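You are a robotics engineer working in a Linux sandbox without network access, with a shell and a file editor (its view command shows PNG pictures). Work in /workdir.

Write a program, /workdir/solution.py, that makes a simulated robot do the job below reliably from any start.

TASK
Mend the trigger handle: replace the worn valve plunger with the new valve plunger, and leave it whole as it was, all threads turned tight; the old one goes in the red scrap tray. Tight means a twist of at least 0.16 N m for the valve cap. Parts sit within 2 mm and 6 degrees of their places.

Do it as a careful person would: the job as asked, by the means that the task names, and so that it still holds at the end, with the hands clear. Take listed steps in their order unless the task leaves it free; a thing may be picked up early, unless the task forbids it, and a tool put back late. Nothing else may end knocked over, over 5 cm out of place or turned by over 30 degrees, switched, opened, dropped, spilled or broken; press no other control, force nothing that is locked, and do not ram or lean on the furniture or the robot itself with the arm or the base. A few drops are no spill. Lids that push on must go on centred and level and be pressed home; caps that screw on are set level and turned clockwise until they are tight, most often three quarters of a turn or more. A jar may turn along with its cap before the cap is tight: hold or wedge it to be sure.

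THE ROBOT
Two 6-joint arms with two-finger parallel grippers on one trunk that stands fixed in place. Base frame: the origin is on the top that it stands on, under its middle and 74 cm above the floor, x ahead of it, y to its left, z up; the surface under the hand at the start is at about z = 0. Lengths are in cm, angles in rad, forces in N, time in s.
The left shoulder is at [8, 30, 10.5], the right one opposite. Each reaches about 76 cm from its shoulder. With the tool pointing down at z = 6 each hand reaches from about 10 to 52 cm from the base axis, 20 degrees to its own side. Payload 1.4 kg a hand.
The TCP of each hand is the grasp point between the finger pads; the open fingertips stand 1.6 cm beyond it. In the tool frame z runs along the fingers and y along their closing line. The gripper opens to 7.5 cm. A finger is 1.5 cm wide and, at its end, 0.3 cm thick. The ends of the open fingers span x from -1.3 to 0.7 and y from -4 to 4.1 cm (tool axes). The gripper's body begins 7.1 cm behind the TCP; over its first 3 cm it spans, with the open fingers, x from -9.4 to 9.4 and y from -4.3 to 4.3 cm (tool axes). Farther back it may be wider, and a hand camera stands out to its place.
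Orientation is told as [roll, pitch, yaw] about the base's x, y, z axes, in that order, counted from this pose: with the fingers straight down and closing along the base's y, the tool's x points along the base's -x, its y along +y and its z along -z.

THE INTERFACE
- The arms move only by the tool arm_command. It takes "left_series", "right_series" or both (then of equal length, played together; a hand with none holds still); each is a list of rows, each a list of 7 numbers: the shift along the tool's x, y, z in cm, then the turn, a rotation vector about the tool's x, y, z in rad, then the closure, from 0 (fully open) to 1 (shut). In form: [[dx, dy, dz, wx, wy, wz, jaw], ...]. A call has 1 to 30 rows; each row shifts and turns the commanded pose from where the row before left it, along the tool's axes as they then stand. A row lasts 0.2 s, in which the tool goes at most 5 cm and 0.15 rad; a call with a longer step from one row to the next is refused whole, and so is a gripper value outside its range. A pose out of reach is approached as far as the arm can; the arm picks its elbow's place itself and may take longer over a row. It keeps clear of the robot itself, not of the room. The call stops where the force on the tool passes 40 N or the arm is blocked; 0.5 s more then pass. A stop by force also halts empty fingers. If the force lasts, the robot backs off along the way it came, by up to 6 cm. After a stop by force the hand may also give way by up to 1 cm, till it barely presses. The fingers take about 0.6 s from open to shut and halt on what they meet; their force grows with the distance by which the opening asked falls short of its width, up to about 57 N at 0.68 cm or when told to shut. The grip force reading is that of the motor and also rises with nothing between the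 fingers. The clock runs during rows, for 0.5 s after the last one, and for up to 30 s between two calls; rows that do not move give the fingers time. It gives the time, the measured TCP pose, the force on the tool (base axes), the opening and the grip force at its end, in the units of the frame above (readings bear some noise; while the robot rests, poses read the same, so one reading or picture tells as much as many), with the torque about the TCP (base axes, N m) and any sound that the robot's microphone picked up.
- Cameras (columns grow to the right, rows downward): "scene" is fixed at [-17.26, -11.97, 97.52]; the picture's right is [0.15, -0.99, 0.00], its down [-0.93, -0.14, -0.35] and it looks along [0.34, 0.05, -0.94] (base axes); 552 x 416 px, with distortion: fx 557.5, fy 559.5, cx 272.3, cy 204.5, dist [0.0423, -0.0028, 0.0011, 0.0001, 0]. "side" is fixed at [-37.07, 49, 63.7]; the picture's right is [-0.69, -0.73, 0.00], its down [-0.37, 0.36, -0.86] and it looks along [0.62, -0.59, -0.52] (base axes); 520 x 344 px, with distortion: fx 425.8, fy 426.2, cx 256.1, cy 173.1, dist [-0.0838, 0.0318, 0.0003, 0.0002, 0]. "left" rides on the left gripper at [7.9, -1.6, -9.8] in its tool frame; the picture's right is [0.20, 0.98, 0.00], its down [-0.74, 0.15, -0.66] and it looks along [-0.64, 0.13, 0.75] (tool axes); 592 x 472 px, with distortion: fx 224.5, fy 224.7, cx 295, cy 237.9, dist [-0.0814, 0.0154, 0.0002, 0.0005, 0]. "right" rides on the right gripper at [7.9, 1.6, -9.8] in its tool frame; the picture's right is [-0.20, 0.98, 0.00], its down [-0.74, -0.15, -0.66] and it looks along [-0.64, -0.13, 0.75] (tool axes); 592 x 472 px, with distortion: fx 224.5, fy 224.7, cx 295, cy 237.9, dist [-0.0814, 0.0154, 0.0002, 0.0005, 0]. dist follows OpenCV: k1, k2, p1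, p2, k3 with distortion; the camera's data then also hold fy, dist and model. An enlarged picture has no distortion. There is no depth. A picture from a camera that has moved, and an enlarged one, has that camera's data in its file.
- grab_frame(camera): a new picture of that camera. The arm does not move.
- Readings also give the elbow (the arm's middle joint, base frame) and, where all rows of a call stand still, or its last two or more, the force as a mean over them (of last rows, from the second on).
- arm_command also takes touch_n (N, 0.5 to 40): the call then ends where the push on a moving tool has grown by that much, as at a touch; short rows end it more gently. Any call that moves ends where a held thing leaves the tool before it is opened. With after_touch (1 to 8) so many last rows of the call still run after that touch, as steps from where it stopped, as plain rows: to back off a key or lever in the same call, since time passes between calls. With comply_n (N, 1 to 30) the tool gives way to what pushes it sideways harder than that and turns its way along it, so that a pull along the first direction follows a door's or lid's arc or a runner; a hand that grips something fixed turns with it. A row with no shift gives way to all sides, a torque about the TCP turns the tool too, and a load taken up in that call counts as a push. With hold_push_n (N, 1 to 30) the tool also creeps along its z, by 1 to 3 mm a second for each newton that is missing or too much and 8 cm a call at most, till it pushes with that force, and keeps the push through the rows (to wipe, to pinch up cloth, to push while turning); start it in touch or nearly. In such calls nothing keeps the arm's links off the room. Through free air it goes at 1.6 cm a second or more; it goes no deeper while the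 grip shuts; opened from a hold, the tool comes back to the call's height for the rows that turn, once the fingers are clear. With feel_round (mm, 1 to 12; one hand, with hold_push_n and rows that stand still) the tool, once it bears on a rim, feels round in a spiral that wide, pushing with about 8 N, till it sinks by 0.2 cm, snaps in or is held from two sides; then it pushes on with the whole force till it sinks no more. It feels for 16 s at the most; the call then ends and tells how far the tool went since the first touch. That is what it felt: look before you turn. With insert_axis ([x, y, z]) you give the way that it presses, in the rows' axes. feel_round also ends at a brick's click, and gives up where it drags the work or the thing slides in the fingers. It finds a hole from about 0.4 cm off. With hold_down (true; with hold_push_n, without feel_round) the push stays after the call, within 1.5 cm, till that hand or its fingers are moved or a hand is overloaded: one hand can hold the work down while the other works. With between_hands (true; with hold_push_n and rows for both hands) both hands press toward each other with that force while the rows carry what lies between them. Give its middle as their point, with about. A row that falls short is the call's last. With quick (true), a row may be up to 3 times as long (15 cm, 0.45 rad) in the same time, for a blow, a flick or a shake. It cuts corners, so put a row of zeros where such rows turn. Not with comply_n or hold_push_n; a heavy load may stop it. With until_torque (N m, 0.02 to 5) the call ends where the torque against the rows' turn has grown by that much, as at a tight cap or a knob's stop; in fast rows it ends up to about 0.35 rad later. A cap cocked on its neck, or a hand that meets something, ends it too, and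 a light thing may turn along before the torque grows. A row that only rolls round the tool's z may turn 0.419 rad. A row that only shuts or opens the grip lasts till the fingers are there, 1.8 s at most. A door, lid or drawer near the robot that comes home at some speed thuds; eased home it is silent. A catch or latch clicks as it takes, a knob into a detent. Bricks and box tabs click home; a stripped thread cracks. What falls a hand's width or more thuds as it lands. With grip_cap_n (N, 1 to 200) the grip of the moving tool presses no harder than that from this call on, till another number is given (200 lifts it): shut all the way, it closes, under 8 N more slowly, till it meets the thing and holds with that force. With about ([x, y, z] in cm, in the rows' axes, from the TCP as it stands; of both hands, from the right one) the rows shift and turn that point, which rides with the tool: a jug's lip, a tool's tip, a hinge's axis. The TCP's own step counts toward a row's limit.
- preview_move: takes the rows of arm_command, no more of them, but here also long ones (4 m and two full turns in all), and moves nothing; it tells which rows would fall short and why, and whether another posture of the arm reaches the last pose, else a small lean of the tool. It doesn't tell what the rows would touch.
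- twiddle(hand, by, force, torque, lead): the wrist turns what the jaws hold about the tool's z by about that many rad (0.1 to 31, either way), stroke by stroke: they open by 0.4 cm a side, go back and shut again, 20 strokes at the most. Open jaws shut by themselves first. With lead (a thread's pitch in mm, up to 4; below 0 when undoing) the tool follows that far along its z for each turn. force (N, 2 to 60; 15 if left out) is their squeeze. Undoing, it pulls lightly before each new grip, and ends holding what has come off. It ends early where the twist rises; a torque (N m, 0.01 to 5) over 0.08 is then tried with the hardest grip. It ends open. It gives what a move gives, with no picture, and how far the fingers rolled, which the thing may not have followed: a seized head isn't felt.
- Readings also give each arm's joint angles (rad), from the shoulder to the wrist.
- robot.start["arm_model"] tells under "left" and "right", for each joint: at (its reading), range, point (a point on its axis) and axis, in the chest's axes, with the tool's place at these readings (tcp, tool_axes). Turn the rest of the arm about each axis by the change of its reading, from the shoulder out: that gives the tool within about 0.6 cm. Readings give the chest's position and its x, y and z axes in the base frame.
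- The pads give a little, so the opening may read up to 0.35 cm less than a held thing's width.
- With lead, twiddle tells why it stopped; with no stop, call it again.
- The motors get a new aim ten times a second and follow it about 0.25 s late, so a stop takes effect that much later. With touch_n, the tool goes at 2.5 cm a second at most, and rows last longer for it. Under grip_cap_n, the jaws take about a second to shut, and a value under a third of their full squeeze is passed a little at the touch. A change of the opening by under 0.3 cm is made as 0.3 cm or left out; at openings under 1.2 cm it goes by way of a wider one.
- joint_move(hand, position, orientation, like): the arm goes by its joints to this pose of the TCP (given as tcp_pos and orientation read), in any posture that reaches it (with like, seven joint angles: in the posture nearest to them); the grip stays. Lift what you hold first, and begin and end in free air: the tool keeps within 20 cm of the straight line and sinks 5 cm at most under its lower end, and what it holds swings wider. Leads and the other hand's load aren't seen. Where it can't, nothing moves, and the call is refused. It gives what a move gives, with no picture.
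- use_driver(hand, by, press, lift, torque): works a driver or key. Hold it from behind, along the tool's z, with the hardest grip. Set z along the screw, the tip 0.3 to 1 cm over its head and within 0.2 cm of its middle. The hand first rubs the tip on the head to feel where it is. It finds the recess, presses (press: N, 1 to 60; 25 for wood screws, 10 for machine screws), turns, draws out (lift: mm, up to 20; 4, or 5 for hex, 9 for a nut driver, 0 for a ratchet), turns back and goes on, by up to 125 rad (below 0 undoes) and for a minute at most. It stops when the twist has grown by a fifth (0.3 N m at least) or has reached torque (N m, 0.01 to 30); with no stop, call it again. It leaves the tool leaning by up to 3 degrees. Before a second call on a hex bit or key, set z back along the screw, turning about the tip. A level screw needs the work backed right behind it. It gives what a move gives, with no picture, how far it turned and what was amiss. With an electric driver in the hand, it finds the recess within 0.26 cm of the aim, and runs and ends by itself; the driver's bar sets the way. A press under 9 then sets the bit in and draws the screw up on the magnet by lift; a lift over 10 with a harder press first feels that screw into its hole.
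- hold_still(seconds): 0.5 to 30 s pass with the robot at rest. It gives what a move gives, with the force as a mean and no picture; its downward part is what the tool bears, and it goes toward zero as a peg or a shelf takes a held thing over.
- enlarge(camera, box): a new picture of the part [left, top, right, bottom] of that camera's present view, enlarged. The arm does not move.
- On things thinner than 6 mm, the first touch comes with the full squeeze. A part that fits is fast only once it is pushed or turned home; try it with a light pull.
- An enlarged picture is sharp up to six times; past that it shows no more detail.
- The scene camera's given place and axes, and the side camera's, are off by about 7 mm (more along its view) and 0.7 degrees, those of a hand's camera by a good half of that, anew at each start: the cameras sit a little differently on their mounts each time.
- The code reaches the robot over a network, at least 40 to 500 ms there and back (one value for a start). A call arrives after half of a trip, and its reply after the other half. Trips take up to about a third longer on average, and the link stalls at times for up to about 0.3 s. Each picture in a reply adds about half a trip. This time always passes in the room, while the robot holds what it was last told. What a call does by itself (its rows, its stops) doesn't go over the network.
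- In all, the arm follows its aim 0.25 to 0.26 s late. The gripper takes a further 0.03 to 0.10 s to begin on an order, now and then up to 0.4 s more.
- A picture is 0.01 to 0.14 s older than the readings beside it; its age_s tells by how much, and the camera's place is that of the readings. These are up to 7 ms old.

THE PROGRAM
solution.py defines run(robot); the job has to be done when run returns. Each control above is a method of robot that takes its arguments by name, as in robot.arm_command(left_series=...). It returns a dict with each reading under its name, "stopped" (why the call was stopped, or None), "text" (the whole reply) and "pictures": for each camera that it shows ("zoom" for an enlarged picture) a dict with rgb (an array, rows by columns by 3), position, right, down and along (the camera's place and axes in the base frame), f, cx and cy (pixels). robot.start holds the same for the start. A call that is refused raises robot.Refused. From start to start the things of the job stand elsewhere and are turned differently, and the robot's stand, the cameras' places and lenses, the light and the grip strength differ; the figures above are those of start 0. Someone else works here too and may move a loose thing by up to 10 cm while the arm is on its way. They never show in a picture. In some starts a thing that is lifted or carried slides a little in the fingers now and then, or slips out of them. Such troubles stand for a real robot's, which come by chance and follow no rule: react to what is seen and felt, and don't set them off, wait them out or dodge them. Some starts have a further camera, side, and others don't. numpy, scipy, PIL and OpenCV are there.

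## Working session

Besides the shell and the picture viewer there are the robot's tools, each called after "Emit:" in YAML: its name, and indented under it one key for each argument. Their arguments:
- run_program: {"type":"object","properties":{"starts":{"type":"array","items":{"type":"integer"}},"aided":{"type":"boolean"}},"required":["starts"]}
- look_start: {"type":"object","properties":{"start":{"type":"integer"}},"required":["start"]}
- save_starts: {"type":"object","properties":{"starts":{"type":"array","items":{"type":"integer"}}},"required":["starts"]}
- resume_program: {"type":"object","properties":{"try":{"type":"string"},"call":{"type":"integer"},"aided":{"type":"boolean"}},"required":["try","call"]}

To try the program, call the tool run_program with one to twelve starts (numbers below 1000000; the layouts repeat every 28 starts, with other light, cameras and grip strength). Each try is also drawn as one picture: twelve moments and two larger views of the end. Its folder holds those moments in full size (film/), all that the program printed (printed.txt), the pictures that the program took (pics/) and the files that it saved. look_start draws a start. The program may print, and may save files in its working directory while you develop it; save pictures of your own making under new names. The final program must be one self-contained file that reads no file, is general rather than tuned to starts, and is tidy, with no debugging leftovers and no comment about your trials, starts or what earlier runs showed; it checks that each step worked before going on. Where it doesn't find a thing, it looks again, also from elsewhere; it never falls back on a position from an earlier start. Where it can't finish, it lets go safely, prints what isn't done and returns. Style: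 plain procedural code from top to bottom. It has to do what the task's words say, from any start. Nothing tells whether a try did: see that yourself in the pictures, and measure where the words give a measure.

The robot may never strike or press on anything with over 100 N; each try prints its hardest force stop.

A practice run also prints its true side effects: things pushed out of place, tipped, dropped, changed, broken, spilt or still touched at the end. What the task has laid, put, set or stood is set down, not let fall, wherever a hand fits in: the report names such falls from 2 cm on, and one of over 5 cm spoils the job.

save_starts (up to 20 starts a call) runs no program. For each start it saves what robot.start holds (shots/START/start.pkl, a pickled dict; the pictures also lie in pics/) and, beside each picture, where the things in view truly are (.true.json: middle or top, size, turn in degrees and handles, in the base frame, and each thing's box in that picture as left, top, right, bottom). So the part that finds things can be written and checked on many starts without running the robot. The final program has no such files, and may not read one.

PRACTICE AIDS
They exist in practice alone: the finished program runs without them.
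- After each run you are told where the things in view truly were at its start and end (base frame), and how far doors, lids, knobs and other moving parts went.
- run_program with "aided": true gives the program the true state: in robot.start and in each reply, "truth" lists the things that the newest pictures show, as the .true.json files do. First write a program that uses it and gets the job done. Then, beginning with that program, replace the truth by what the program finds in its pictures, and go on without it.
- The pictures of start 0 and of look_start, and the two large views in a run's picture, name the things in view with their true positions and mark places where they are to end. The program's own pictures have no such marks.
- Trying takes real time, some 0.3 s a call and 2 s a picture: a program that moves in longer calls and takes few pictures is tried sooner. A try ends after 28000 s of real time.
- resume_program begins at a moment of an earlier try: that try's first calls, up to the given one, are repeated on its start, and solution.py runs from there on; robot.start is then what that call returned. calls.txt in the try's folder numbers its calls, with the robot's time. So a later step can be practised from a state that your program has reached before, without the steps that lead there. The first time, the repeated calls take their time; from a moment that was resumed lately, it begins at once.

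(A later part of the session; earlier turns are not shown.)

```bash
cd /workdir && cat src/d_edges.py src/e_calib.py
```

```text
# ---------------------------------------------------------------- fitting a thing's edges to a picture

CLAMPS = -13.86, 6.23       # where the handle's two clamps stand along its x

# Mixes of red, green and blue that are higher inside an edge than outside it.
PALE, DIM, BRIGHT, RUSTY, GOLDEN, BLUISH, UNGREEN = range(7)
MIXES = np.array([[1, -0.6, 1], [-0.6, -0.6, -0.6], [0.6, 0.6, 0.6], [1.2, -1, -0.4], [0.8, 0.3, -1.1],
                  [-0.5, -0.7, 1.2], [1.4, -1.9, 0.5]], np.float32)


def line_edge(start, end, outward, count, mix):
    """Edge points as rows of place, direction, outward side and colour mix."""
    start, end = np.array(start, float), np.array(end, float)
    places = start + (np.arange(count)[:, None] + 0.5) / count * (end - start)
    return np.c_[places, np.tile([*unit(end - start), *outward, mix], (count, 1))]


def spokes_at(angles):
    return np.c_[np.cos(angles), np.sin(angles), 0 * angles]


def arc_edge(centre, radius, count, mix, middle=0.0, half=np.pi, outward=None):
    spokes = spokes_at(middle + half * (2 * (np.arange(count) + 0.5) / count - 1))
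    sides = spokes if outward is None else np.tile(outward, (count, 1))
    return np.c_[np.array(centre) + radius * spokes, np.cross(UP, spokes), sides, np.full(count, mix)]


def finger_edges(eye):
    """The outlines of the two open fingers in the tool frame, as the hand's camera has them."""
    far = [0.8, 3.79, 1.6], [1, 4.16, -1.68], [1.08, 5.03, -4], [-1.02, 3.75, 1.03], [-4.65, 3.75, -3.93]
    near = [0.78, 3.88, 1.6], [0.95, 4.36, -1.63], [1.09, 5.23, -4], [-1.16, 3.75, 1.03], [-3.75, 3.75, -3.93]
    edges = []
    for corners, side in ((far, -np.sign(eye[1])), (near, np.sign(eye[1]))):
        tip, knuckle, root, heel, back = np.array(corners) * [1, side, 1]
        edges += [line_edge(tip + 0.08 * (knuckle - tip), knuckle, [0, side, 0], 14, DIM),
                  line_edge(knuckle, root, [0, side, 0], 24, DIM), line_edge(heel, back, [0, -side, 0], 30, DIM)]
    return np.vstack(edges)


def handle_edges(eye, capped=True):
    """The edges of the clamped handle that an eye at this place in its frame can see."""
    edges = []
    for side, end in ((-1, -17.84), (1, 12.16)):
        edges.append(line_edge([-16.8, 3 * side, 0.72], [11.2, 3 * side, 0.72], [0, side, 0], 60, PALE))
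        edges.append(line_edge([end, -2, 0.72], [end, 2, 0.72], [side, 0, 0], 14, PALE))
        for x in CLAMPS:
            z = 5.41 if side * (eye[0] - x) > 0.8 else 5.81
            edges.append(line_edge([x + 0.8 * side, -2.2, z], [x + 0.8 * side, 2.2, z], [side, 0, 0], 18, DIM))
            z = 5.41 if side * eye[1] > 2.4 else 5.81
            edges.append(line_edge([x - 0.6, 2.41 * side, z], [x + 0.6, 2.41 * side, z], [0, side, 0], 7, DIM))
            if abs(eye[0] - x) < eye[2]:
                edges.append(arc_edge([x, 1.71 * side, 6], 0.4, 14, BRIGHT))
        angle = np.arctan2(eye[2] - 4.6, eye[1]) + side * np.arccos(1.36 / np.hypot(eye[1], eye[2] - 4.6))
        outward = np.array([0, np.cos(angle), np.sin(angle)])
        edges.append(line_edge([-11, 0, 4.6] + 1.36 * outward, [-2.2, 0, 4.6] + 1.36 * outward, outward, 24, RUSTY))
    if capped:
        edges.append(arc_edge([0, 0, 9.13], 1.45, 30, GOLDEN, np.arctan2(-eye[1], -eye[0]), np.pi / 2))
    edges = np.vstack(edges)
    rays = unit(eye - edges[:, :3])
    x, y, z = np.moveaxis(edges[:, None, :3] + rays[:, None] * np.arange(0.3, 16, 0.3)[:, None], 2, 0)
    level, mix, off_axis = edges[:, 2:3], edges[:, 9:], np.hypot(y, z - 4.5)
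    hidden = (x > -12.2) & (x < -1.5) & (off_axis < 1.6) & (mix != RUSTY)
    hidden |= (level < 1) & (x > -17) & (x < 12.8) & (off_axis < np.where((x > -14.3) & (x < 4.9), 1.15, 0.8))
    hidden |= (level < 1) & (x > -10) & (x < 0) & (np.abs(y) < 1) & (z > 1) & (z < 4)
    hidden |= (np.abs(x) < 1.9) & (np.abs(y) < 1.9) & (z > 1) & (z < 6.1)
    hidden |= (np.hypot(x, y) < 1.7) & (z > 5) & (z < 9.4) & (mix != GOLDEN)
    clamp = (np.abs(x[..., None] - CLAMPS).min(-1) < 0.95) & (np.abs(y) < 2.55) & (z < 6.1)
    hidden |= clamp & (mix != DIM) & (mix != BRIGHT) | clamp & (level < 1)
    return edges[~hidden.any(1)]


def plunger_edges(eye, ring, metal):
    """The edges of the sealing rings, the shoulder and the top. Like the other parts, it stands on its origin."""
    toward = np.arctan2(eye[1], eye[0])
    edges = [arc_edge(2.14 * UP, 0.74, 36, metal, toward, 2.1), arc_edge(4.4 * UP, 0.46, 30, metal)]
    for low, high, radius in ((0.39, 0.77, 0.745), (1.38, 1.76, 0.745), (3.63, 4.14, 0.46)):
        edges += [arc_edge(low * UP, radius, 20, ring, toward, 1.25, -UP),
                  arc_edge(high * UP, radius, 14, ring, toward, 0.8, UP)]
    return np.vstack(edges)


def spring_edges(eye):
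    """The two sides of the spring's square wire, wherever no other coil stands next to them."""
    turns = np.arange(129) / 16
    corners = 0.61 * spokes_at(2 * np.pi * turns) + np.outer(np.interp(turns, [0, 1, 7, 8], [0, 0.2, 2.4, 2.6]), UP)
    places = np.linspace(corners[:-1], corners[1:], 9, axis=1)[:, 1::2].reshape(-1, 3)
    along = np.repeat(unit(np.diff(corners, axis=0)), 4, 0)
    across = unit(np.cross(along, places - eye))
    half = 0.085 * np.maximum(np.abs((across * np.cross(along, UP)).sum(1)), np.abs(across[:, 2]))
    edges = np.vstack([np.c_[places + side * half[:, None] * across, along, side * across, [UNGREEN] * len(half)][::2]
                       for side in (-1, 1)])
    rays = unit(edges[:, :3] + 0.02 * edges[:, 6:9] - eye)
    return edges[(np.square(places - eye).sum(1) - np.square(rays @ (places - eye).T) > half ** 2).all(1)]


def cap_edges(eye):
    """The cap's lobed foot, its sides, and the chamfer round its top."""
    toward, angles = np.arctan2(eye[1], eye[0]), np.arange(144) * np.pi / 72
    rim = (1.46 + 0.04 * np.cos(12 * angles))[:, None] * spokes_at(angles)
    along = unit(np.roll(rim, -1, 0) - np.roll(rim, 1, 0))
    foot = np.c_[rim + 0.11 * UP, along, np.cross(along, UP), [GOLDEN] * len(rim)]
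    aside = wrap(np.arctan2(eye[1] - rim[:, 1], eye[0] - rim[:, 0]) - toward)
    return np.vstack([foot[np.abs(wrap(angles - toward)) < 1.1], arc_edge(3.08 * UP, 1.455, 40, BRIGHT, toward, 1),
                      arc_edge(3.2 * UP, 1.33, 24, DIM, toward, 1),
                      arc_edge(3.2 * UP, 1.372, 36, GOLDEN, toward + np.pi, 1),
                      *(line_edge(side + UP, side + 2.6 * UP, unit(side), 12, GOLDEN)
                        for side in rim[[aside.argmin(), aside.argmax()]])])


PART_EDGES = {"cap": cap_edges, "spring": spring_edges, "new plunger": lambda eye: plunger_edges(eye, BLUISH, GOLDEN),
              "worn plunger": lambda eye: plunger_edges(eye, BRIGHT, RUSTY)}


def behind_fingers(view, points):
    """Which points, given in the camera's frame, the fingers of its own hand hide."""
    camera, gap = view.grip
    x, y, z = np.moveaxis(carry(camera, points[:, None] * np.arange(0.6, 1, 0.008)[:, None]), 2, 0)
    rise, beside = 1.7 - z, np.abs(y) - gap / 2
    return ((rise > 0) & (beside > 0) & (beside < 0.4 + 0.2 * rise) & (x < 1) & (x > -0.8 - 0.7 * rise)).any(1)


def edge_pixels(view, pose, edges):
    """Pixels of edge points of a thing at a pose, their outward normals, and whether they can be seen."""
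    into = inverse(view.pose) @ pose
    local = carry(into, edges[:, :3])
    pixels = to_pixels(view, local)
    along, outward = (to_pixels(view, carry(into, edges[:, :3] + 0.02 * edges[:, i:i + 3])) - pixels for i in (3, 6))
    normals = along[:, ::-1] * [-1, 1] / (np.linalg.norm(along, axis=1)[:, None] + 1e-9)
    row, column, seen = pixel_index(view, pixels)
    if view.robot is not None:
        seen &= local[:, 2] < view.robot[row, column]
    if view.grip is not None:
        seen &= ~behind_fingers(view, local)
    return pixels, normals * np.sign((normals * outward).sum(1))[:, None], seen


def sample_mix(image, pixels, edges):
    """Each edge point's colour mix at its pixels (point, sample, xy)."""
    pixels = pixels.astype(np.float32)
    colours = cv2.remap(image, pixels[..., 0], pixels[..., 1], cv2.INTER_LINEAR, borderMode=cv2.BORDER_REPLICATE)
    return (colours * MIXES[edges[:, 9].astype(int), None]).sum(2)


def smoothed(view, blur):
    """The picture blurred, and brought to a common brightness by the bench's green."""
    green = colour_maps(view)[..., GREEN] > 0.5
    gain = np.clip(120 / np.median(view.rgb[..., 1][green]), 0.7, 1.6) if green.mean() > 0.05 else 1
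    return cv2.GaussianBlur(view.rgb.astype(np.float32) * np.float32(gain), (0, 0), blur)


def find_edges(image, pixels, normals, edges, width, grain):
    """How far along its normal each edge point's strongest nearby edge lies, and whether it has one."""
    offsets = np.arange(-width - 1.5, width + 1.6, 0.5) * grain
    across = pixels[:, None] + normals[:, None] * offsets[:, None]
    aside = grain * normals[:, None, ::-1] * [-1, 1]
    profile = sum(sample_mix(image, across + i * aside, edges) for i in (-1, 0, 1)) / 3
    drop, offsets = profile[:, :-4] - profile[:, 4:], offsets[2:-2]
    peaks = (drop[:, 1:-1] >= drop[:, :-2]) & (drop[:, 1:-1] >= drop[:, 2:]) & (drop[:, 1:-1] > 12)
    peak = 1 + (peaks * drop[:, 1:-1] * np.exp(-0.5 * (offsets[1:-1] / grain / width) ** 2)).argmax(1)
    before, top, after = (drop[np.arange(len(peak)), peak + i] for i in (-1, 0, 1))
    fraction = 0.25 * grain * (after - before) / np.maximum(2 * top - before - after, 1e-3)
    return offsets[peak] + np.clip(fraction, -grain, grain), peaks.any(1)


def fit_edges(view, image, model, pose, prior, spread, widths, grain=1.0):
    """Move a thing from a pose till its edges lie on the picture's, held toward a prior pose by the six spreads.

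    The result has the pose, its covariance, and how many of the visible edge points fit.
    """
    for width in widths:
        edges = model(carry(inverse(pose), view.pose[:3, 3]))
        pixels, normals, seen = edge_pixels(view, pose, edges)
        misses, found = find_edges(image, pixels, normals, edges, width, grain)
        targets, found = pixels + normals * misses[:, None], found & seen
        kinds, bleed = np.eye(len(MIXES))[edges[found, 9].astype(int)], np.zeros(len(MIXES))

        def residuals(trial):
            off = ((project(view, carry(trial, edges[found, :3])) - targets[found]) * normals[found]).sum(1)
            return np.r_[off / grain / 0.5 + kinds @ bleed, step_of(inverse(prior) @ trial) / spread]

        # Blur lets one colour bleed into the other, which shifts all edges of a mix alike.
        for _ in range(5):
            now = residuals(pose)
            slopes = np.array([residuals(pose @ nudge(step)) - now for step in 1e-3 * np.eye(6)]).T / 1e-3
            slopes = np.c_[slopes, np.vstack([kinds, np.zeros((6, len(MIXES)))])]
            trust = np.r_[1 / (1 + (now[:-6] / max(0.7, width / 2.5)) ** 2), np.ones(6)]
            weight = slopes.T @ (slopes * trust[:, None]) + np.diag(np.r_[np.zeros(6), np.full(len(MIXES), 4)])
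            step = -np.linalg.solve(weight, slopes.T @ (trust * now) + np.r_[np.zeros(6), 4 * bleed])
            pose, bleed = pose @ nudge(step), bleed + step[6:]
    fitting = int((np.abs(residuals(pose)[:-6]) < 1.3).sum())
    return SimpleNamespace(pose=pose, doubt=np.linalg.inv(weight)[:6, :6], fitting=fitting,
                           share=fitting / max(seen.sum(), 10))


def scatter_edges(view, model, guess, spread, blurs):
    """Poses near a guess whose edges lie on the picture's, found by scattering ever more finely; the best first."""
    edges = model(carry(inverse(guess), view.pose[:3, 3]))
    _, normals, seen = edge_pixels(view, guess, edges)
    keep = np.flatnonzero(seen)[::1 + seen.sum() // 160]
    if len(keep) < 10:
        return [guess]
    edges, normals, middle = edges[keep], normals[keep, None], edges[keep, :3].mean(0)
    random, steps, into = np.random.default_rng(0), np.zeros((40, 6)), inverse(view.pose) @ guess
    for level, blur in enumerate(blurs):
        steps = np.vstack([steps, np.repeat(steps, 50, 0) + random.normal(size=(2000, 6)) * spread * 0.5 ** level])
        turns = Rotation.from_rotvec(steps[:, 3:]).as_matrix()
        points = ((edges[:, :3] - middle) @ turns.transpose(0, 2, 1)).transpose(1, 0, 2) + middle + steps[:, :3]
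        pixels, image = to_pixels(view, carry(into, points)), smoothed(view, 0.7 * blur)
        drops = sample_mix(image, pixels - blur * normals, edges) - sample_mix(image, pixels + blur * normals, edges)
        scores = np.tanh(drops / 60).sum(0) - 0.5 * np.square(steps / (1.5 * spread)).sum(1)
        steps = steps[np.argsort(-scores)[:40]]
    return [guess @ frame(middle) @ nudge(step) @ frame(-middle) for step in steps[[0, 3, 10, 25, 39]]]


def fit_handle(view, guess, capped=True, rough=False):
    """The handle's pose in a hand's view, or None."""
    def model(eye):
        return handle_edges(eye, capped)

    image, spread = smoothed(view, 0.6), np.array([3, 3, 3, 0.15, 0.15, 0.3])
    fits = [] if rough else [fit_edges(view, image, model, guess, guess, spread, (4, 3, 2, 1.5))]
    if rough or fits[0].share < 0.75:
        scatter = np.array([0.8, 0.8, 1, 0.05, 0.05, 0.05]) * (1 if rough else 0.4)
        for trial in scatter_edges(view, model, guess, scatter, (7, 5, 3.5, 2.5, 2) if rough else (4, 3, 2)):
            fits.append(fit_edges(view, image, model, trial, guess, spread, (4, 3, 2, 1.5)))
    best = max(fits, key=lambda fit: fit.fitting)
    return best if best.share > 0.62 and best.fitting > 80 else None


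def fit_part(view, name, guess, spread, lowest=0.0):
    """A part's pose in an enlarged view, near a guess, or None. Edges below the lowest height are left out."""
    def model(eye):
        edges = PART_EDGES[name](eye)
        return edges[edges[:, 2] > lowest]

    looks, image, fits = PARTS[name].looks, smoothed(view, 1.0), []
    spread = np.array([*spread, 0.01 + np.ptp(looks[:2]) / 2])
    for roll in looks:
        rolled = guess @ flat(0, 0, roll)
        for trial in scatter_edges(view, model, rolled, spread, (10, 6, 4, 2.5, 2))[:1 + 4 // len(looks)]:
            fits.append(fit_edges(view, image, model, trial, rolled, spread, (4, 3, 2), 1.3))
    best = max(fits, key=lambda fit: fit.fitting)
    rolled = guess[:3, :3].T @ best.pose[:3, :3]
    best.pose = best.pose @ flat(0, 0, np.arctan2(rolled[0, 1] - rolled[1, 0], rolled[0, 0] + rolled[1, 1]))
    return best if best.share > 0.5 and best.fitting > 30 else None

# ---------------------------------------------------------------- learning where the hand truly is

def fit_fingers(picture, views, camera):
    """The tool's pose in its camera's frame. In the mean of several pictures only the fingers stay sharp."""
    view = make_view(picture)
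    view.rgb = np.mean([view.rgb] + [other.rgb for other in views], 0).astype(np.uint8)
    view.pose, guess, image = np.eye(4), inverse(camera), smoothed(view, 0.6)
    spread = np.array([0.35, 0.35, 0.4, 0.005, 0.005, 0.005])
    best = max((fit_edges(view, image, finger_edges, trial, guess, spread, (4, 3, 2, 1.5))
                for trial in scatter_edges(view, finger_edges, guess, spread, (5, 3, 2))), key=lambda fit: fit.fitting)
    if best.share < 0.7:
        best.pose, best.doubt = guess, np.diag(spread ** 2)
    return best


def solve_calibration(arm, sightings, fingers, expected):
    """The arm's true chain, its camera's place and the handle's place that explain the sightings best.

    Each joint has an offset, and the whole arm stands shifted and tilted, such that ahead of it the tool is
    about where it is read.
    """
    spread = np.r_[0.005, 0.02, 0.02, 0.06, 0.02, 0.05, 2, 2, 1, [0.02] * 3, 1.5, 1.5, 0.07]
    angles, foot = np.array([sighting.angles for sighting in sightings]), frame(arm.read.points[0])
    ahead = np.array([0, 0, 1.8, 1.35, 1.57, 0])
    mounting = np.linalg.cholesky(2 * fingers.doubt + np.diag(np.square([0.01] * 3 + [0.001] * 3)))

    def unpack(x):
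        stand, read = foot @ nudge(x[6:12]) @ inverse(foot), arm.read
        chain = make_chain(read.zero - x[:6], carry(stand, read.points), read.axes @ stand[:3, :3].T, stand @ read.tool)
        return chain, inverse(fingers.pose @ nudge(mounting @ x[15:])), flat(*expected + x[12:15])

    def misses(x):
        chain, camera, handle = unpack(x)
        seen = [sighting.whiten @ step_of(inverse(tool @ camera @ sighting.handle) @ handle)
                for tool, sighting in zip(tool_pose(chain, angles), sightings)]
        shift = (tool_pose(chain, ahead) - tool_pose(arm.read, ahead))[:3, 3]
        return np.r_[np.ravel(seen), shift / 0.6, x[:15] / spread, x[15:]]

    result = least_squares(misses, np.zeros(21), loss="soft_l1", f_scale=1.5, x_scale=np.r_[spread, np.ones(6)],
                           max_nfev=40)
    return *unpack(result.x), np.linalg.norm(result.fun[:6 * len(sightings)].reshape(-1, 6), axis=1)


def make_sighting(arm, view, fit):
    """What a fit of the handle tells the calibration, weighted by its own doubt and the arm's unevenness."""
    lever = np.eye(6)
    lever[:3, 3:] = np.cross(np.eye(3), 9 * UP)
    doubt = 4 * fit.doubt + lever @ np.diag(np.square([0.05] * 3 + [0.003] * 3)) @ lever.T
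    return SimpleNamespace(angles=arm.angles + PLAY * arm.heading, handle=inverse(view.pose) @ fit.pose,
                           whiten=np.linalg.inv(np.linalg.cholesky(doubt)))


def look(job, camera=None, box=None):
    """A new view; that of the working hand has its camera where the calibration puts it."""
    arm = job.arm
    camera = camera or arm.hand
    if box is None:
        view = make_view(job.robot.grab_frame(camera=camera)["pictures"][camera])
    else:
        view = make_view(job.robot.enlarge(camera=camera, box=box)["pictures"]["zoom"])
    if camera == arm.hand:
        view.pose = tool_now(arm) @ arm.camera
    else:
        view.pose = job.shift @ view.pose
    if box is None:
        view.robot = robot_depth(view, [arm, job.other])
    else:
        view.grip = arm.camera, arm.gap
    return view


def hand_view(job, tool=None):
    """The working hand's camera as it stands, or with the tool at a pose; its picture is not a new one."""
    arm = job.arm
    view = make_view(job.robot.start["pictures"][arm.hand])
    view.pose = (tool_now(arm) if tool is None else tool) @ arm.camera
    return view


def look_closely(job, point, width):
    """An enlarged view from the working hand that is so many cm wide at the point; None if that is out of sight."""
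    view = hand_view(job)
    size, middle = np.array(view.rgb.shape[1::-1]), project(view, point)
    if not pixel_index(view, middle)[2]:
        return None
    depth = carry(inverse(view.pose), point)[2]
    half = size / 2 * np.clip(width * view.lens[0, 0] / depth / size[0], 0.17, 0.9)
    middle = np.clip(middle, half, size - half)
    return look(job, box=np.rint(np.r_[middle - half, middle + half]).astype(int).tolist())


def viewpoint(job, roll, lean, height, back):
    """A free posture from which the hand's camera has the valve in sight, or None."""
    arm, valve = job.arm, job.places["handle"][:3, 3]
    outward = turn([0, 0, bearing(arm, valve)])[:, 0]
    for shift in (0, 2.5, -2.5, 5, -5):
        point = valve + height * UP + shift * outward - back * turn([0, 0, roll]) @ outward
        posture = leaned(arm, aimed(arm, point, roll, lean))
        if posture is not None and crowding(job, posture, 4.5)[0][0] < 0.5:
            return posture
    return None


def calibrate(job):
    """Look at the handle from all round, to learn how the true arm and camera differ from their readings."""
    arm, surveyed, mount = job.arm, job.places["handle"], job.arm.camera
    sightings, views, postures = [], [], []
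    for roll, lean, height, back in ((0, 0.15, 16, 0), (0.8, 0.4, 20, 0), (1.3, 0.1, 14, 7), (1.5, 0, 13, 0),
                                     (0.6, 0, 12.5, 0), (-0.8, 0.4, 20, 0), (-1.3, 0.1, 14, 7), (-1.5, 0, 13, 0),
                                     (-0.6, 0, 12.5, 0)):
        posture = viewpoint(job, roll, lean, height if sightings else max(height, 16), back)
        if posture is None:
            continue
        travel(job, posture)
        view, guess = look(job), job.places["handle"]
        views.append(view)
        postures.append(arm.angles)
        if len(sightings) < 2:
            place, score = locate([view], HANDLE_PROBES, 0.6, guess[:2, 3], 8)
            guess = flat(*place) if score > 0.4 else guess
        fit = fit_handle(view, guess, rough=len(sightings) < 4)
        if fit:
            sightings.append(make_sighting(arm, view, fit))
            fingers = fit_fingers(job.robot.start["pictures"][arm.hand], views, mount)
            arm.true, arm.camera, job.places["handle"], job.misses = solve_calibration(
                arm, sightings, fingers, step_of(surveyed)[[0, 1, 5]])
    if len(sightings) < 4:
        raise Unfinished("the hand's camera did not make out the handle")
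    job.shift = frame(job.places["handle"][:3, 3] - surveyed[:3, 3])
    job.places.update({name: job.shift @ pose for name, pose in job.places.items() if name != "handle"})
    for view in job.views:
        view.pose = job.shift @ view.pose
    for view, posture in zip(views, postures):
        view.pose = tool_pose(arm.true, posture) @ arm.camera
    job.views += views
```

```bash
cd /workdir && cat src/f_find.py src/g_parts.py
```

```text
# ---------------------------------------------------------------- finding the small parts

CELL = 0.25
BENCH_X, BENCH_Y = np.arange(-10, 76, CELL), np.arange(-76, 76, CELL)
BENCH = lattice(BENCH_X, BENCH_Y, [0]).reshape(len(BENCH_X), len(BENCH_Y), 3)


def laid_flat(view, height):
    """For each cell of the bench at a height: its row and column in the view, and whether that shows it well."""
    local = carry(inverse(view.pose), BENCH + height * UP)
    row, column, seen = pixel_index(view, to_pixels(view, local))
    steep = np.linalg.norm(local, axis=-1) < 2.4 * (view.pose[2, 3] - height)
    return row, column, seen & steep & (local[..., 2] < view.robot[row, column])


def disc(radius):
    return cv2.getStructuringElement(cv2.MORPH_ELLIPSE, (2 * int(radius / CELL) + 1,) * 2)


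def specks(job, view, name):
    """Small things in a view that stand out from the green bench: how like the part each is, and its place."""
    radius, height = PARTS[name].radius, PARTS[name].height
    row, column, seen = laid_flat(view, height / 2)
    colours = smoothed(view, 0.6)[row, column]
    green = (colour_maps(view)[row, column, GREEN] > 0.3) & seen
    tint = np.clip(colours @ MIXES[UNGREEN] / 2 + 128, 0, 255).astype(np.uint8)
    around = cv2.medianBlur(tint, int(4 * (radius + 0.5) / CELL) | 1)
    excess = (tint.astype(np.float32) - around) * seen
    _, labels, sizes, _ = cv2.connectedComponentsWithStats(
        cv2.morphologyEx((excess > 14).astype(np.uint8), cv2.MORPH_CLOSE, disc(0.6)))
    known = [box for other, (_, boxes) in obstacles(job).items() if other != name for box in boxes]
    shares = sizes[:, cv2.CC_STAT_AREA] * CELL ** 2 / (2 * radius * height)
    found = []
    for label in np.flatnonzero((shares > 0.12) & (shares < 2.5) & (sizes[:, 2:4].max(1) * CELL < 2.5 * height)):
        speck = labels == label
        place = BENCH[speck].mean(0)
        if box_distance(known, place + UP) < 0.5:
            continue
        rim = cv2.dilate(speck.astype(np.uint8), disc(2.5)) > cv2.dilate(speck.astype(np.uint8), disc(1))
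        gold = np.percentile(colours[speck] @ [1, 0, -1], 85)
        hue = ramp(-gold, -25, -10) if name == "spring" else ramp(gold, -5, 60 if name == "cap" else 30)
        likeness = ramp(green[rim & seen].mean(), 0.5, 0.95) * ramp(excess[speck].max(), 14, 35) * hue
        if likeness > 0.1:
            found.append((likeness * ramp(shares[label], 0, 0.5), place))
    return found


def stances(job, hold, spot, lift, ignore, floor=0.0):
    """The ways to have a part upright at a spot and lifted over it, as (cost, the part's pose), the best first."""
    arm, found = job.arm, []
    for roll in np.linspace(-1.6, 1.6, 17):
        pose = frame(spot, turn([0, 0, bearing(arm, spot) + roll]))
        tool = pose @ inverse(hold)
        low = reach(arm, tool)
        high = None if low is None else leaned(arm, raised(tool, lift), low)
        if high is not None:
            cost, room = crowding(job, [low, high], floor, ignore)
            lean = np.linalg.norm(rotvec(tool[:3, :3].T @ tool_pose(arm.true, high)[:3, :3]))
            if room.min() > 0:
                found.append((cost.sum() + 0.1 * roll ** 2 + (lean if spot[2] < 1 else 20 * lean), pose))
    return sorted(found, key=lambda stance: stance[0])


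def hold_of(name, lean):
    """A part's pose in the tool frame when the fingers, leaning so far from straight down, grip it."""
    return inverse(frame(PARTS[name].grip * UP, turn([0, -lean, 0]) @ DOWN) @ frame(-PAD))


def lookout(job, spot, height=11):
    """Go where the hand's camera has a spot on the bench in sight; False where there is no such place."""
    arm, options = job.arm, []
    for roll, back, lean in lattice([0, -0.7, 0.7, -1.4, 1.4], [0, 4, 10], [0, 0.3]):
        ahead = turn([0, 0, bearing(arm, spot) + roll])[:, 0]
        posture = leaned(arm, aimed(arm, spot * [1, 1, 0] + height * UP - back * ahead, roll, lean))
        if posture is not None:
            cost, room = crowding(job, posture)
            if room[0] > 0.5:
                options.append((cost[0] + 0.2 * roll ** 2 + 0.1 * back + lean, posture))
    if options:
        travel(job, min(options, key=lambda option: option[0])[1])
    return bool(options)


def see_part(job, name, guess, spread, lowest=0.0):
    """A part's pose from an enlarged view, where it is within the spreads (x, y, z, two tilts) of the guess."""
    view = look_closely(job, carry(guess, PARTS[name].height / 2 * UP), 6.5 + 4 * spread[0])
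    fit = view and fit_part(view, name, guess, np.array(spread), lowest)
    return fit.pose if fit else None


def sight(job, name):
    """Look for a part on the bench near its noted place, and note where it stands; False if it does not."""
    spot = job.places[name][:3, 3]
    pose = see_part(job, name, frame(spot), [0.4, 0.4, 0.25, 0.02, 0.02])
    if pose is None:
        view = look(job)
        job.views.append(view)
        near = [speck for speck in specks(job, view, name) if np.linalg.norm(speck[1] - spot) < 12]
        for _, place in sorted(near, key=lambda speck: -speck[0])[:2]:
            if pose is None:
                pose = see_part(job, name, frame(place), [0.6, 0.6, 0.3, 0.02, 0.02])
    if pose is not None:
        job.places[name] = frame(pose[:3, 3])
    return pose is not None


def likeliest(job, name, ruled_out):
    """The place that the views together make likeliest for a part, with its score."""
    for view in job.views:
        if name not in view.specks:
            view.specks[name] = specks(job, view, name)
    found = [speck for view in job.views for speck in view.specks[name]]
    best = 0, None
    for _, place in found:
        near = np.array([(likeness, *other) for likeness, other in found if np.linalg.norm(other - place) < 2.5])
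        score = np.linalg.norm(near[:, 0])
        if score > best[0] and all(np.linalg.norm(place - other) > 3 for other in ruled_out):
            best = score, np.average(near[:, 1:], 0, near[:, 0])
    return best


def sweep_spots(job, first):
    """Spots from which the hand's camera covers the bench within the arm's reach, those near the first one first."""
    foot = job.arm.true.points[0] * [1, 1, 0]
    spots = [foot + radius * turn([0, 0, angle])[:, 0]
             for radius, count in ((14, 4), (28, 6), (42, 7)) for angle in np.linspace(-1.4, 1.4, count)]
    return sorted(spots, key=lambda spot: np.linalg.norm(spot - first))


def search(job, name):
    """Find a part on the bench: go and look where the views suggest it, and take more views where they do not."""
    last = job.places.pop(name, job.places["handle"])[:3, 3]
    ruled_out, spots = [], sweep_spots(job, last)
    while len(ruled_out) < 12:
        score, place = likeliest(job, name, ruled_out)
        if score > (0.55 if spots else 0.2):
            job.places[name] = frame(place)
            if lookout(job, place) and sight(job, name):
                return
            ruled_out.append(place)
            del job.places[name]
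        elif not spots:
            break
        elif lookout(job, spots.pop(0), 15):
            job.views += [look(job, camera) for camera in [job.arm.hand, *job.cameras[:len(spots) % 2]]]
    raise Unfinished(f"the {name} was not found")


def fresh_views(job):
    job.views = [look(job, camera) for camera in [job.arm.hand, *job.cameras]]


def find_tray(job):
    """Note where the tray stands now, from new views; more are taken as long as they do not show it."""
    spots = sweep_spots(job, job.places.get("tray", job.places["handle"])[:3, 3])
    while True:
        fresh_views(job)
        place, score = locate(job.views, TRAY_PROBES, 2)
        if score > 0.5:
            job.places["tray"] = flat(*place)
            return
        while spots and not lookout(job, spots[0], 15):
            del spots[0]
        if not spots:
            raise Unfinished("the scrap tray was not found")
        del spots[0]


def bare_spots(job):
    """Places on the bench with nothing but green to be seen round them, the handiest first."""
    bare = np.zeros(BENCH.shape[:2], bool)
    for view in job.views:
        row, column, seen = laid_flat(view, 0)
        bare |= seen & (colour_maps(view)[row, column, GREEN] > 0.3)
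    bare = cv2.morphologyEx(bare.astype(np.uint8), cv2.MORPH_CLOSE, disc(0.3))
    room = cv2.distanceTransform(bare, cv2.DIST_L2, 5)[::8, ::8].ravel() * CELL
    spots = BENCH[::8, ::8].reshape(-1, 3)
    for name, (_, boxes) in obstacles(job).items():
        room = np.minimum(room, box_distance(boxes, spots) - (2 if name in PARTS or name == "leaflet" else 0))
    radius = np.linalg.norm(spots - job.arm.true.points[0] * [1, 1, 0], axis=1)
    cost = 0.05 * np.linalg.norm(spots - job.places["handle"][:3, 3], axis=1) + 0.08 * np.abs(radius - 23)
    cost += 0.5 * np.maximum(6 - room, 0)
    order = np.argsort(cost)
    return spots[order[(room[order] > 3) & (np.abs(radius[order] - 27) < 11)]]


# ---------------------------------------------------------------- taking and setting down

CARRY = LOW + 0.8       # the height at which a part's foot crosses the bench


def seat_of(job, name):
    return job.valve + PARTS[name].seat * UP


def lift_of(job, name):
    """How far a part has to rise from its seat to be clear of what stays in the valve."""
    below = [PARTS[other].seat + PARTS[other].height for other in job.stack if other != name]
    return max([NECK + 0.3] + below) + 0.7 - PARTS[name].seat


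def valve_stances(job, name, hold):
    return stances(job, hold, seat_of(job, name), lift_of(job, name), ["valve", name])


def choose_grip(job, name):
    """The part's pose and its hold in the hand that leave the arm the most room, there and at the valve."""
    options = []
    for lean in (0, 0.15, -0.15, 0.3, 0.45, 0.6):
        hold = hold_of(name, lean)
        at_valve = valve_stances(job, name, hold)
        here = at_valve if name in job.stack else stances(job, hold, job.places[name][:3, 3], CARRY, [name])
        if here and at_valve:
            options.append((here[0][0] + at_valve[0][0] + 4 * abs(lean), here[0][1], hold))
            if options[-1][0] < 0.6:
                break
    if not options:
        raise Unfinished(f"the {name} is out of the hand's reach")
    return min(options, key=lambda option: option[0])[1:]


def check_hold(job):
    """See how the part sits in the fingers; False if it cannot be made out."""
    arm = job.arm
    for spread in ([0.2, 0.07, 0.25, 0.01, 0.035], [0.45, 0.07, 0.5, 0.01, 0.15]):
        pose = see_part(job, arm.held, tool_now(arm) @ arm.hold, spread)
        if pose is not None:
            arm.hold = inverse(tool_now(arm)) @ pose
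            return True
    return False


def close_on(job, name, pose, lift):
    """Shut the fingers on a part that stands at a pose, and lift it; False if they did not get it."""
    arm, part = job.arm, PARTS[name]
    set_jaw(job, 0, part.force)
    if abs(arm.gap - part.width) > 0.3:
        set_jaw(job, part.width + 2.2)
        straight(job, raised(tool_now(arm), lift))
        return False
    arm.held, arm.hold = name, inverse(tool_now(arm)) @ pose
    arm.hold[1, 3] = 0
    job.places.pop(name, None)
    job.stack = [other for other in job.stack if other != name]
    straight(job, raised(tool_now(arm), lift), 0.4)
    check_hold(job)
    return True


def take_from_bench(job, name):
    arm, part = job.arm, PARTS[name]
    set_jaw(job, part.width + 2.4)
    for _ in range(6):
        if name not in job.places:
            search(job, name)
        pose, hold = choose_grip(job, name)
        travel(job, leaned(arm, raised(pose @ inverse(hold), CARRY)))
        for height in (1.2, 0):
            if not sight(job, name):
                rise(job, CARRY)
                fresh_views(job)
                search(job, name)
                break
            if np.linalg.norm(job.places[name][:3, 3] - pose[:3, 3]) > 0.5 + height:
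                rise(job, CARRY)
                break
            pose[:3, 3] = job.places[name][:3, 3]
            straight(job, raised(pose @ inverse(hold), height))
        else:
            if settle(job, pose @ inverse(hold), 0.08) < 0.4 and close_on(job, name, pose, CARRY):
                return
            rise(job, CARRY)
    raise Unfinished(f"the {name} could not be picked up")


def take_from_valve(job, name):
    arm, lift = job.arm, lift_of(job, name)
    set_jaw(job, PARTS[name].width + 2.2)
    for _ in range(3):
        pose, hold = choose_grip(job, name)
        tool = pose @ inverse(hold)
        travel(job, leaned(arm, raised(tool, lift)))
        straight(job, tool)
        settle(job, tool)
        if close_on(job, name, pose, lift):
            return
    raise Unfinished(f"the {name} could not be drawn out")


def lower(job, tool, start, end, pace=0.3):
    """Feel the way straight down from one height over a pose to another; tells the height at which the tool rests."""
    for height in np.linspace(start, end, 2 + int((start - end) / pace))[1:]:
        straight(job, raised(tool, height), free=False)
        left = tool_now(job.arm)[2, 3] - tool[2, 3]
        if left - height > 0.4:
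            break
    return left


def let_go(job, lift):
    """Open the fingers without a jerk, and rise."""
    arm = job.arm
    relax(job)
    width, arm.held = arm.gap, None
    set_jaw(job, width + 2)
    straight(job, raised(tool_now(arm), lift))


def crowded(job, spot):
    """Whether the hand's camera shows anything but the bench round a spot."""
    view = look(job)
    job.views.append(view)
    row, column, seen = laid_flat(view, 0)
    near = seen & (np.linalg.norm(BENCH - spot, axis=-1) < 2.8)
    return (colour_maps(view)[row, column, GREEN][near] < 0.2).sum() * CELL ** 2 > 1.0


def park(job, name):
    """Stand the held part on a bare place of the bench."""
    arm, tried = job.arm, []
    for spot in bare_spots(job):
        if len(tried) > 30 or any(np.linalg.norm(spot - other) < 3.5 for other in tried):
            continue
        tried.append(spot)
        ways = stances(job, arm.hold, spot, CARRY, [])
        if not ways or ways[0][0] > 0.3 + 0.1 * len(tried):
            continue
        pose = ways[0][1]
        travel(job, leaned(arm, raised(pose @ inverse(arm.hold), CARRY)))
        if crowded(job, spot):
            continue
        check_hold(job)
        tool = pose @ inverse(arm.hold)
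        straight(job, raised(tool, 0.7))
        settle(job, raised(tool, 0.7), 0.15, 2)
        lower(job, tool, 0.7, -0.7)
        job.places[name] = frame((tool_now(arm) @ arm.hold)[:3, 3])
        let_go(job, CARRY)
        return
    raise Unfinished(f"there is no bare place for the {name}")


def tray_stance(job):
    """A tool pose that has the held part's foot on the tray's floor, well inside its rim."""
    arm, options = job.arm, []
    for spot in carry(job.places["tray"], lattice([-2.5, 0, 2.5], [-1, 0, 1], [0.4])):
        for roll in (0, -0.5, 0.5, -1, 1):
            tool = frame(spot, turn([0, 0, bearing(arm, spot) + roll])) @ inverse(arm.hold)
            postures = [leaned(arm, raised(tool, lift)) for lift in (0, CARRY)]
            if all(posture is not None for posture in postures):
                pose = tool_pose(arm.true, postures[0])
                lean = np.linalg.norm(rotvec(tool[:3, :3].T @ pose[:3, :3]))
                off_middle = np.linalg.norm(spot - job.places["tray"][:3, 3])
                options.append((crowding(job, postures, 0)[0].sum() + 3 * lean + 0.1 * (off_middle + roll ** 2), pose))
    if not options:
        raise Unfinished("the scrap tray is out of the hand's reach")
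    return min(options, key=lambda option: option[0])[1]


def scrap(job, name):
    """Set the held part down in the tray."""
    arm = job.arm
    for _ in range(4):
        tool = tray_stance(job)
        travel(job, leaned(arm, raised(tool, CARRY + 1)))
        find_tray(job)
        foot = carry(inverse(job.places["tray"]) @ tool @ arm.hold, [0, 0, 0])
        if (np.abs(foot[:2]) < [4, 2.3]).all():
            straight(job, raised(tool, 1.2))
            lower(job, tool, 1.2, -1.5, 0.4)
            let_go(job, CARRY)
            return
    raise Unfinished("the scrap tray did not stay in its place")


def stir(job, tool, height):
    """Slide the held part round on what it has met, bearing lightly, till it sinks; tells the tool's height."""
    for radius in (0.15, 0.3):
        circle = [frame([radius * np.cos(angle), radius * np.sin(angle), height - 0.45]) @ tool
                  for angle in np.arange(9) * np.pi / 4]
        postures = [leaned(job.arm, pose, job.arm.angles) for pose in [*circle, raised(tool, height - 0.45)]]
        follow(job, [posture for posture in postures if posture is not None], free=False)
        left = lower(job, tool, height - 0.45, height - 0.7)
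        if left < height - 0.4:
            break
    return left


def insert(job, name):
    """Lower the held part into its seat in the valve."""
    arm, lift = job.arm, lift_of(job, name)
    for _ in range(4):
        ways = valve_stances(job, name, arm.hold)
        if not ways:
            raise Unfinished(f"the hand cannot bring the {name} upright to the valve")
        pose = ways[0][1]
        travel(job, leaned(arm, raised(pose @ inverse(arm.hold), lift)))
        check_hold(job)
        tool = pose @ inverse(arm.hold)
        straight(job, raised(tool, lift - 0.4))
        settle(job, raised(tool, lift - 0.4), 0.05)
        height = lower(job, tool, lift - 0.4, -0.4)
        for _ in range(2):
            if height > 0.35:
                sunk = stir(job, tool, height)
                if sunk > height - 0.4:
                    break
                height = lower(job, tool, sunk, -0.4)
        if height <= 0.35:
            job.stack.append(name)
            let_go(job, lift)
            return
        straight(job, raised(tool, lift))
    raise Unfinished(f"the {name} would not go into its seat")
```

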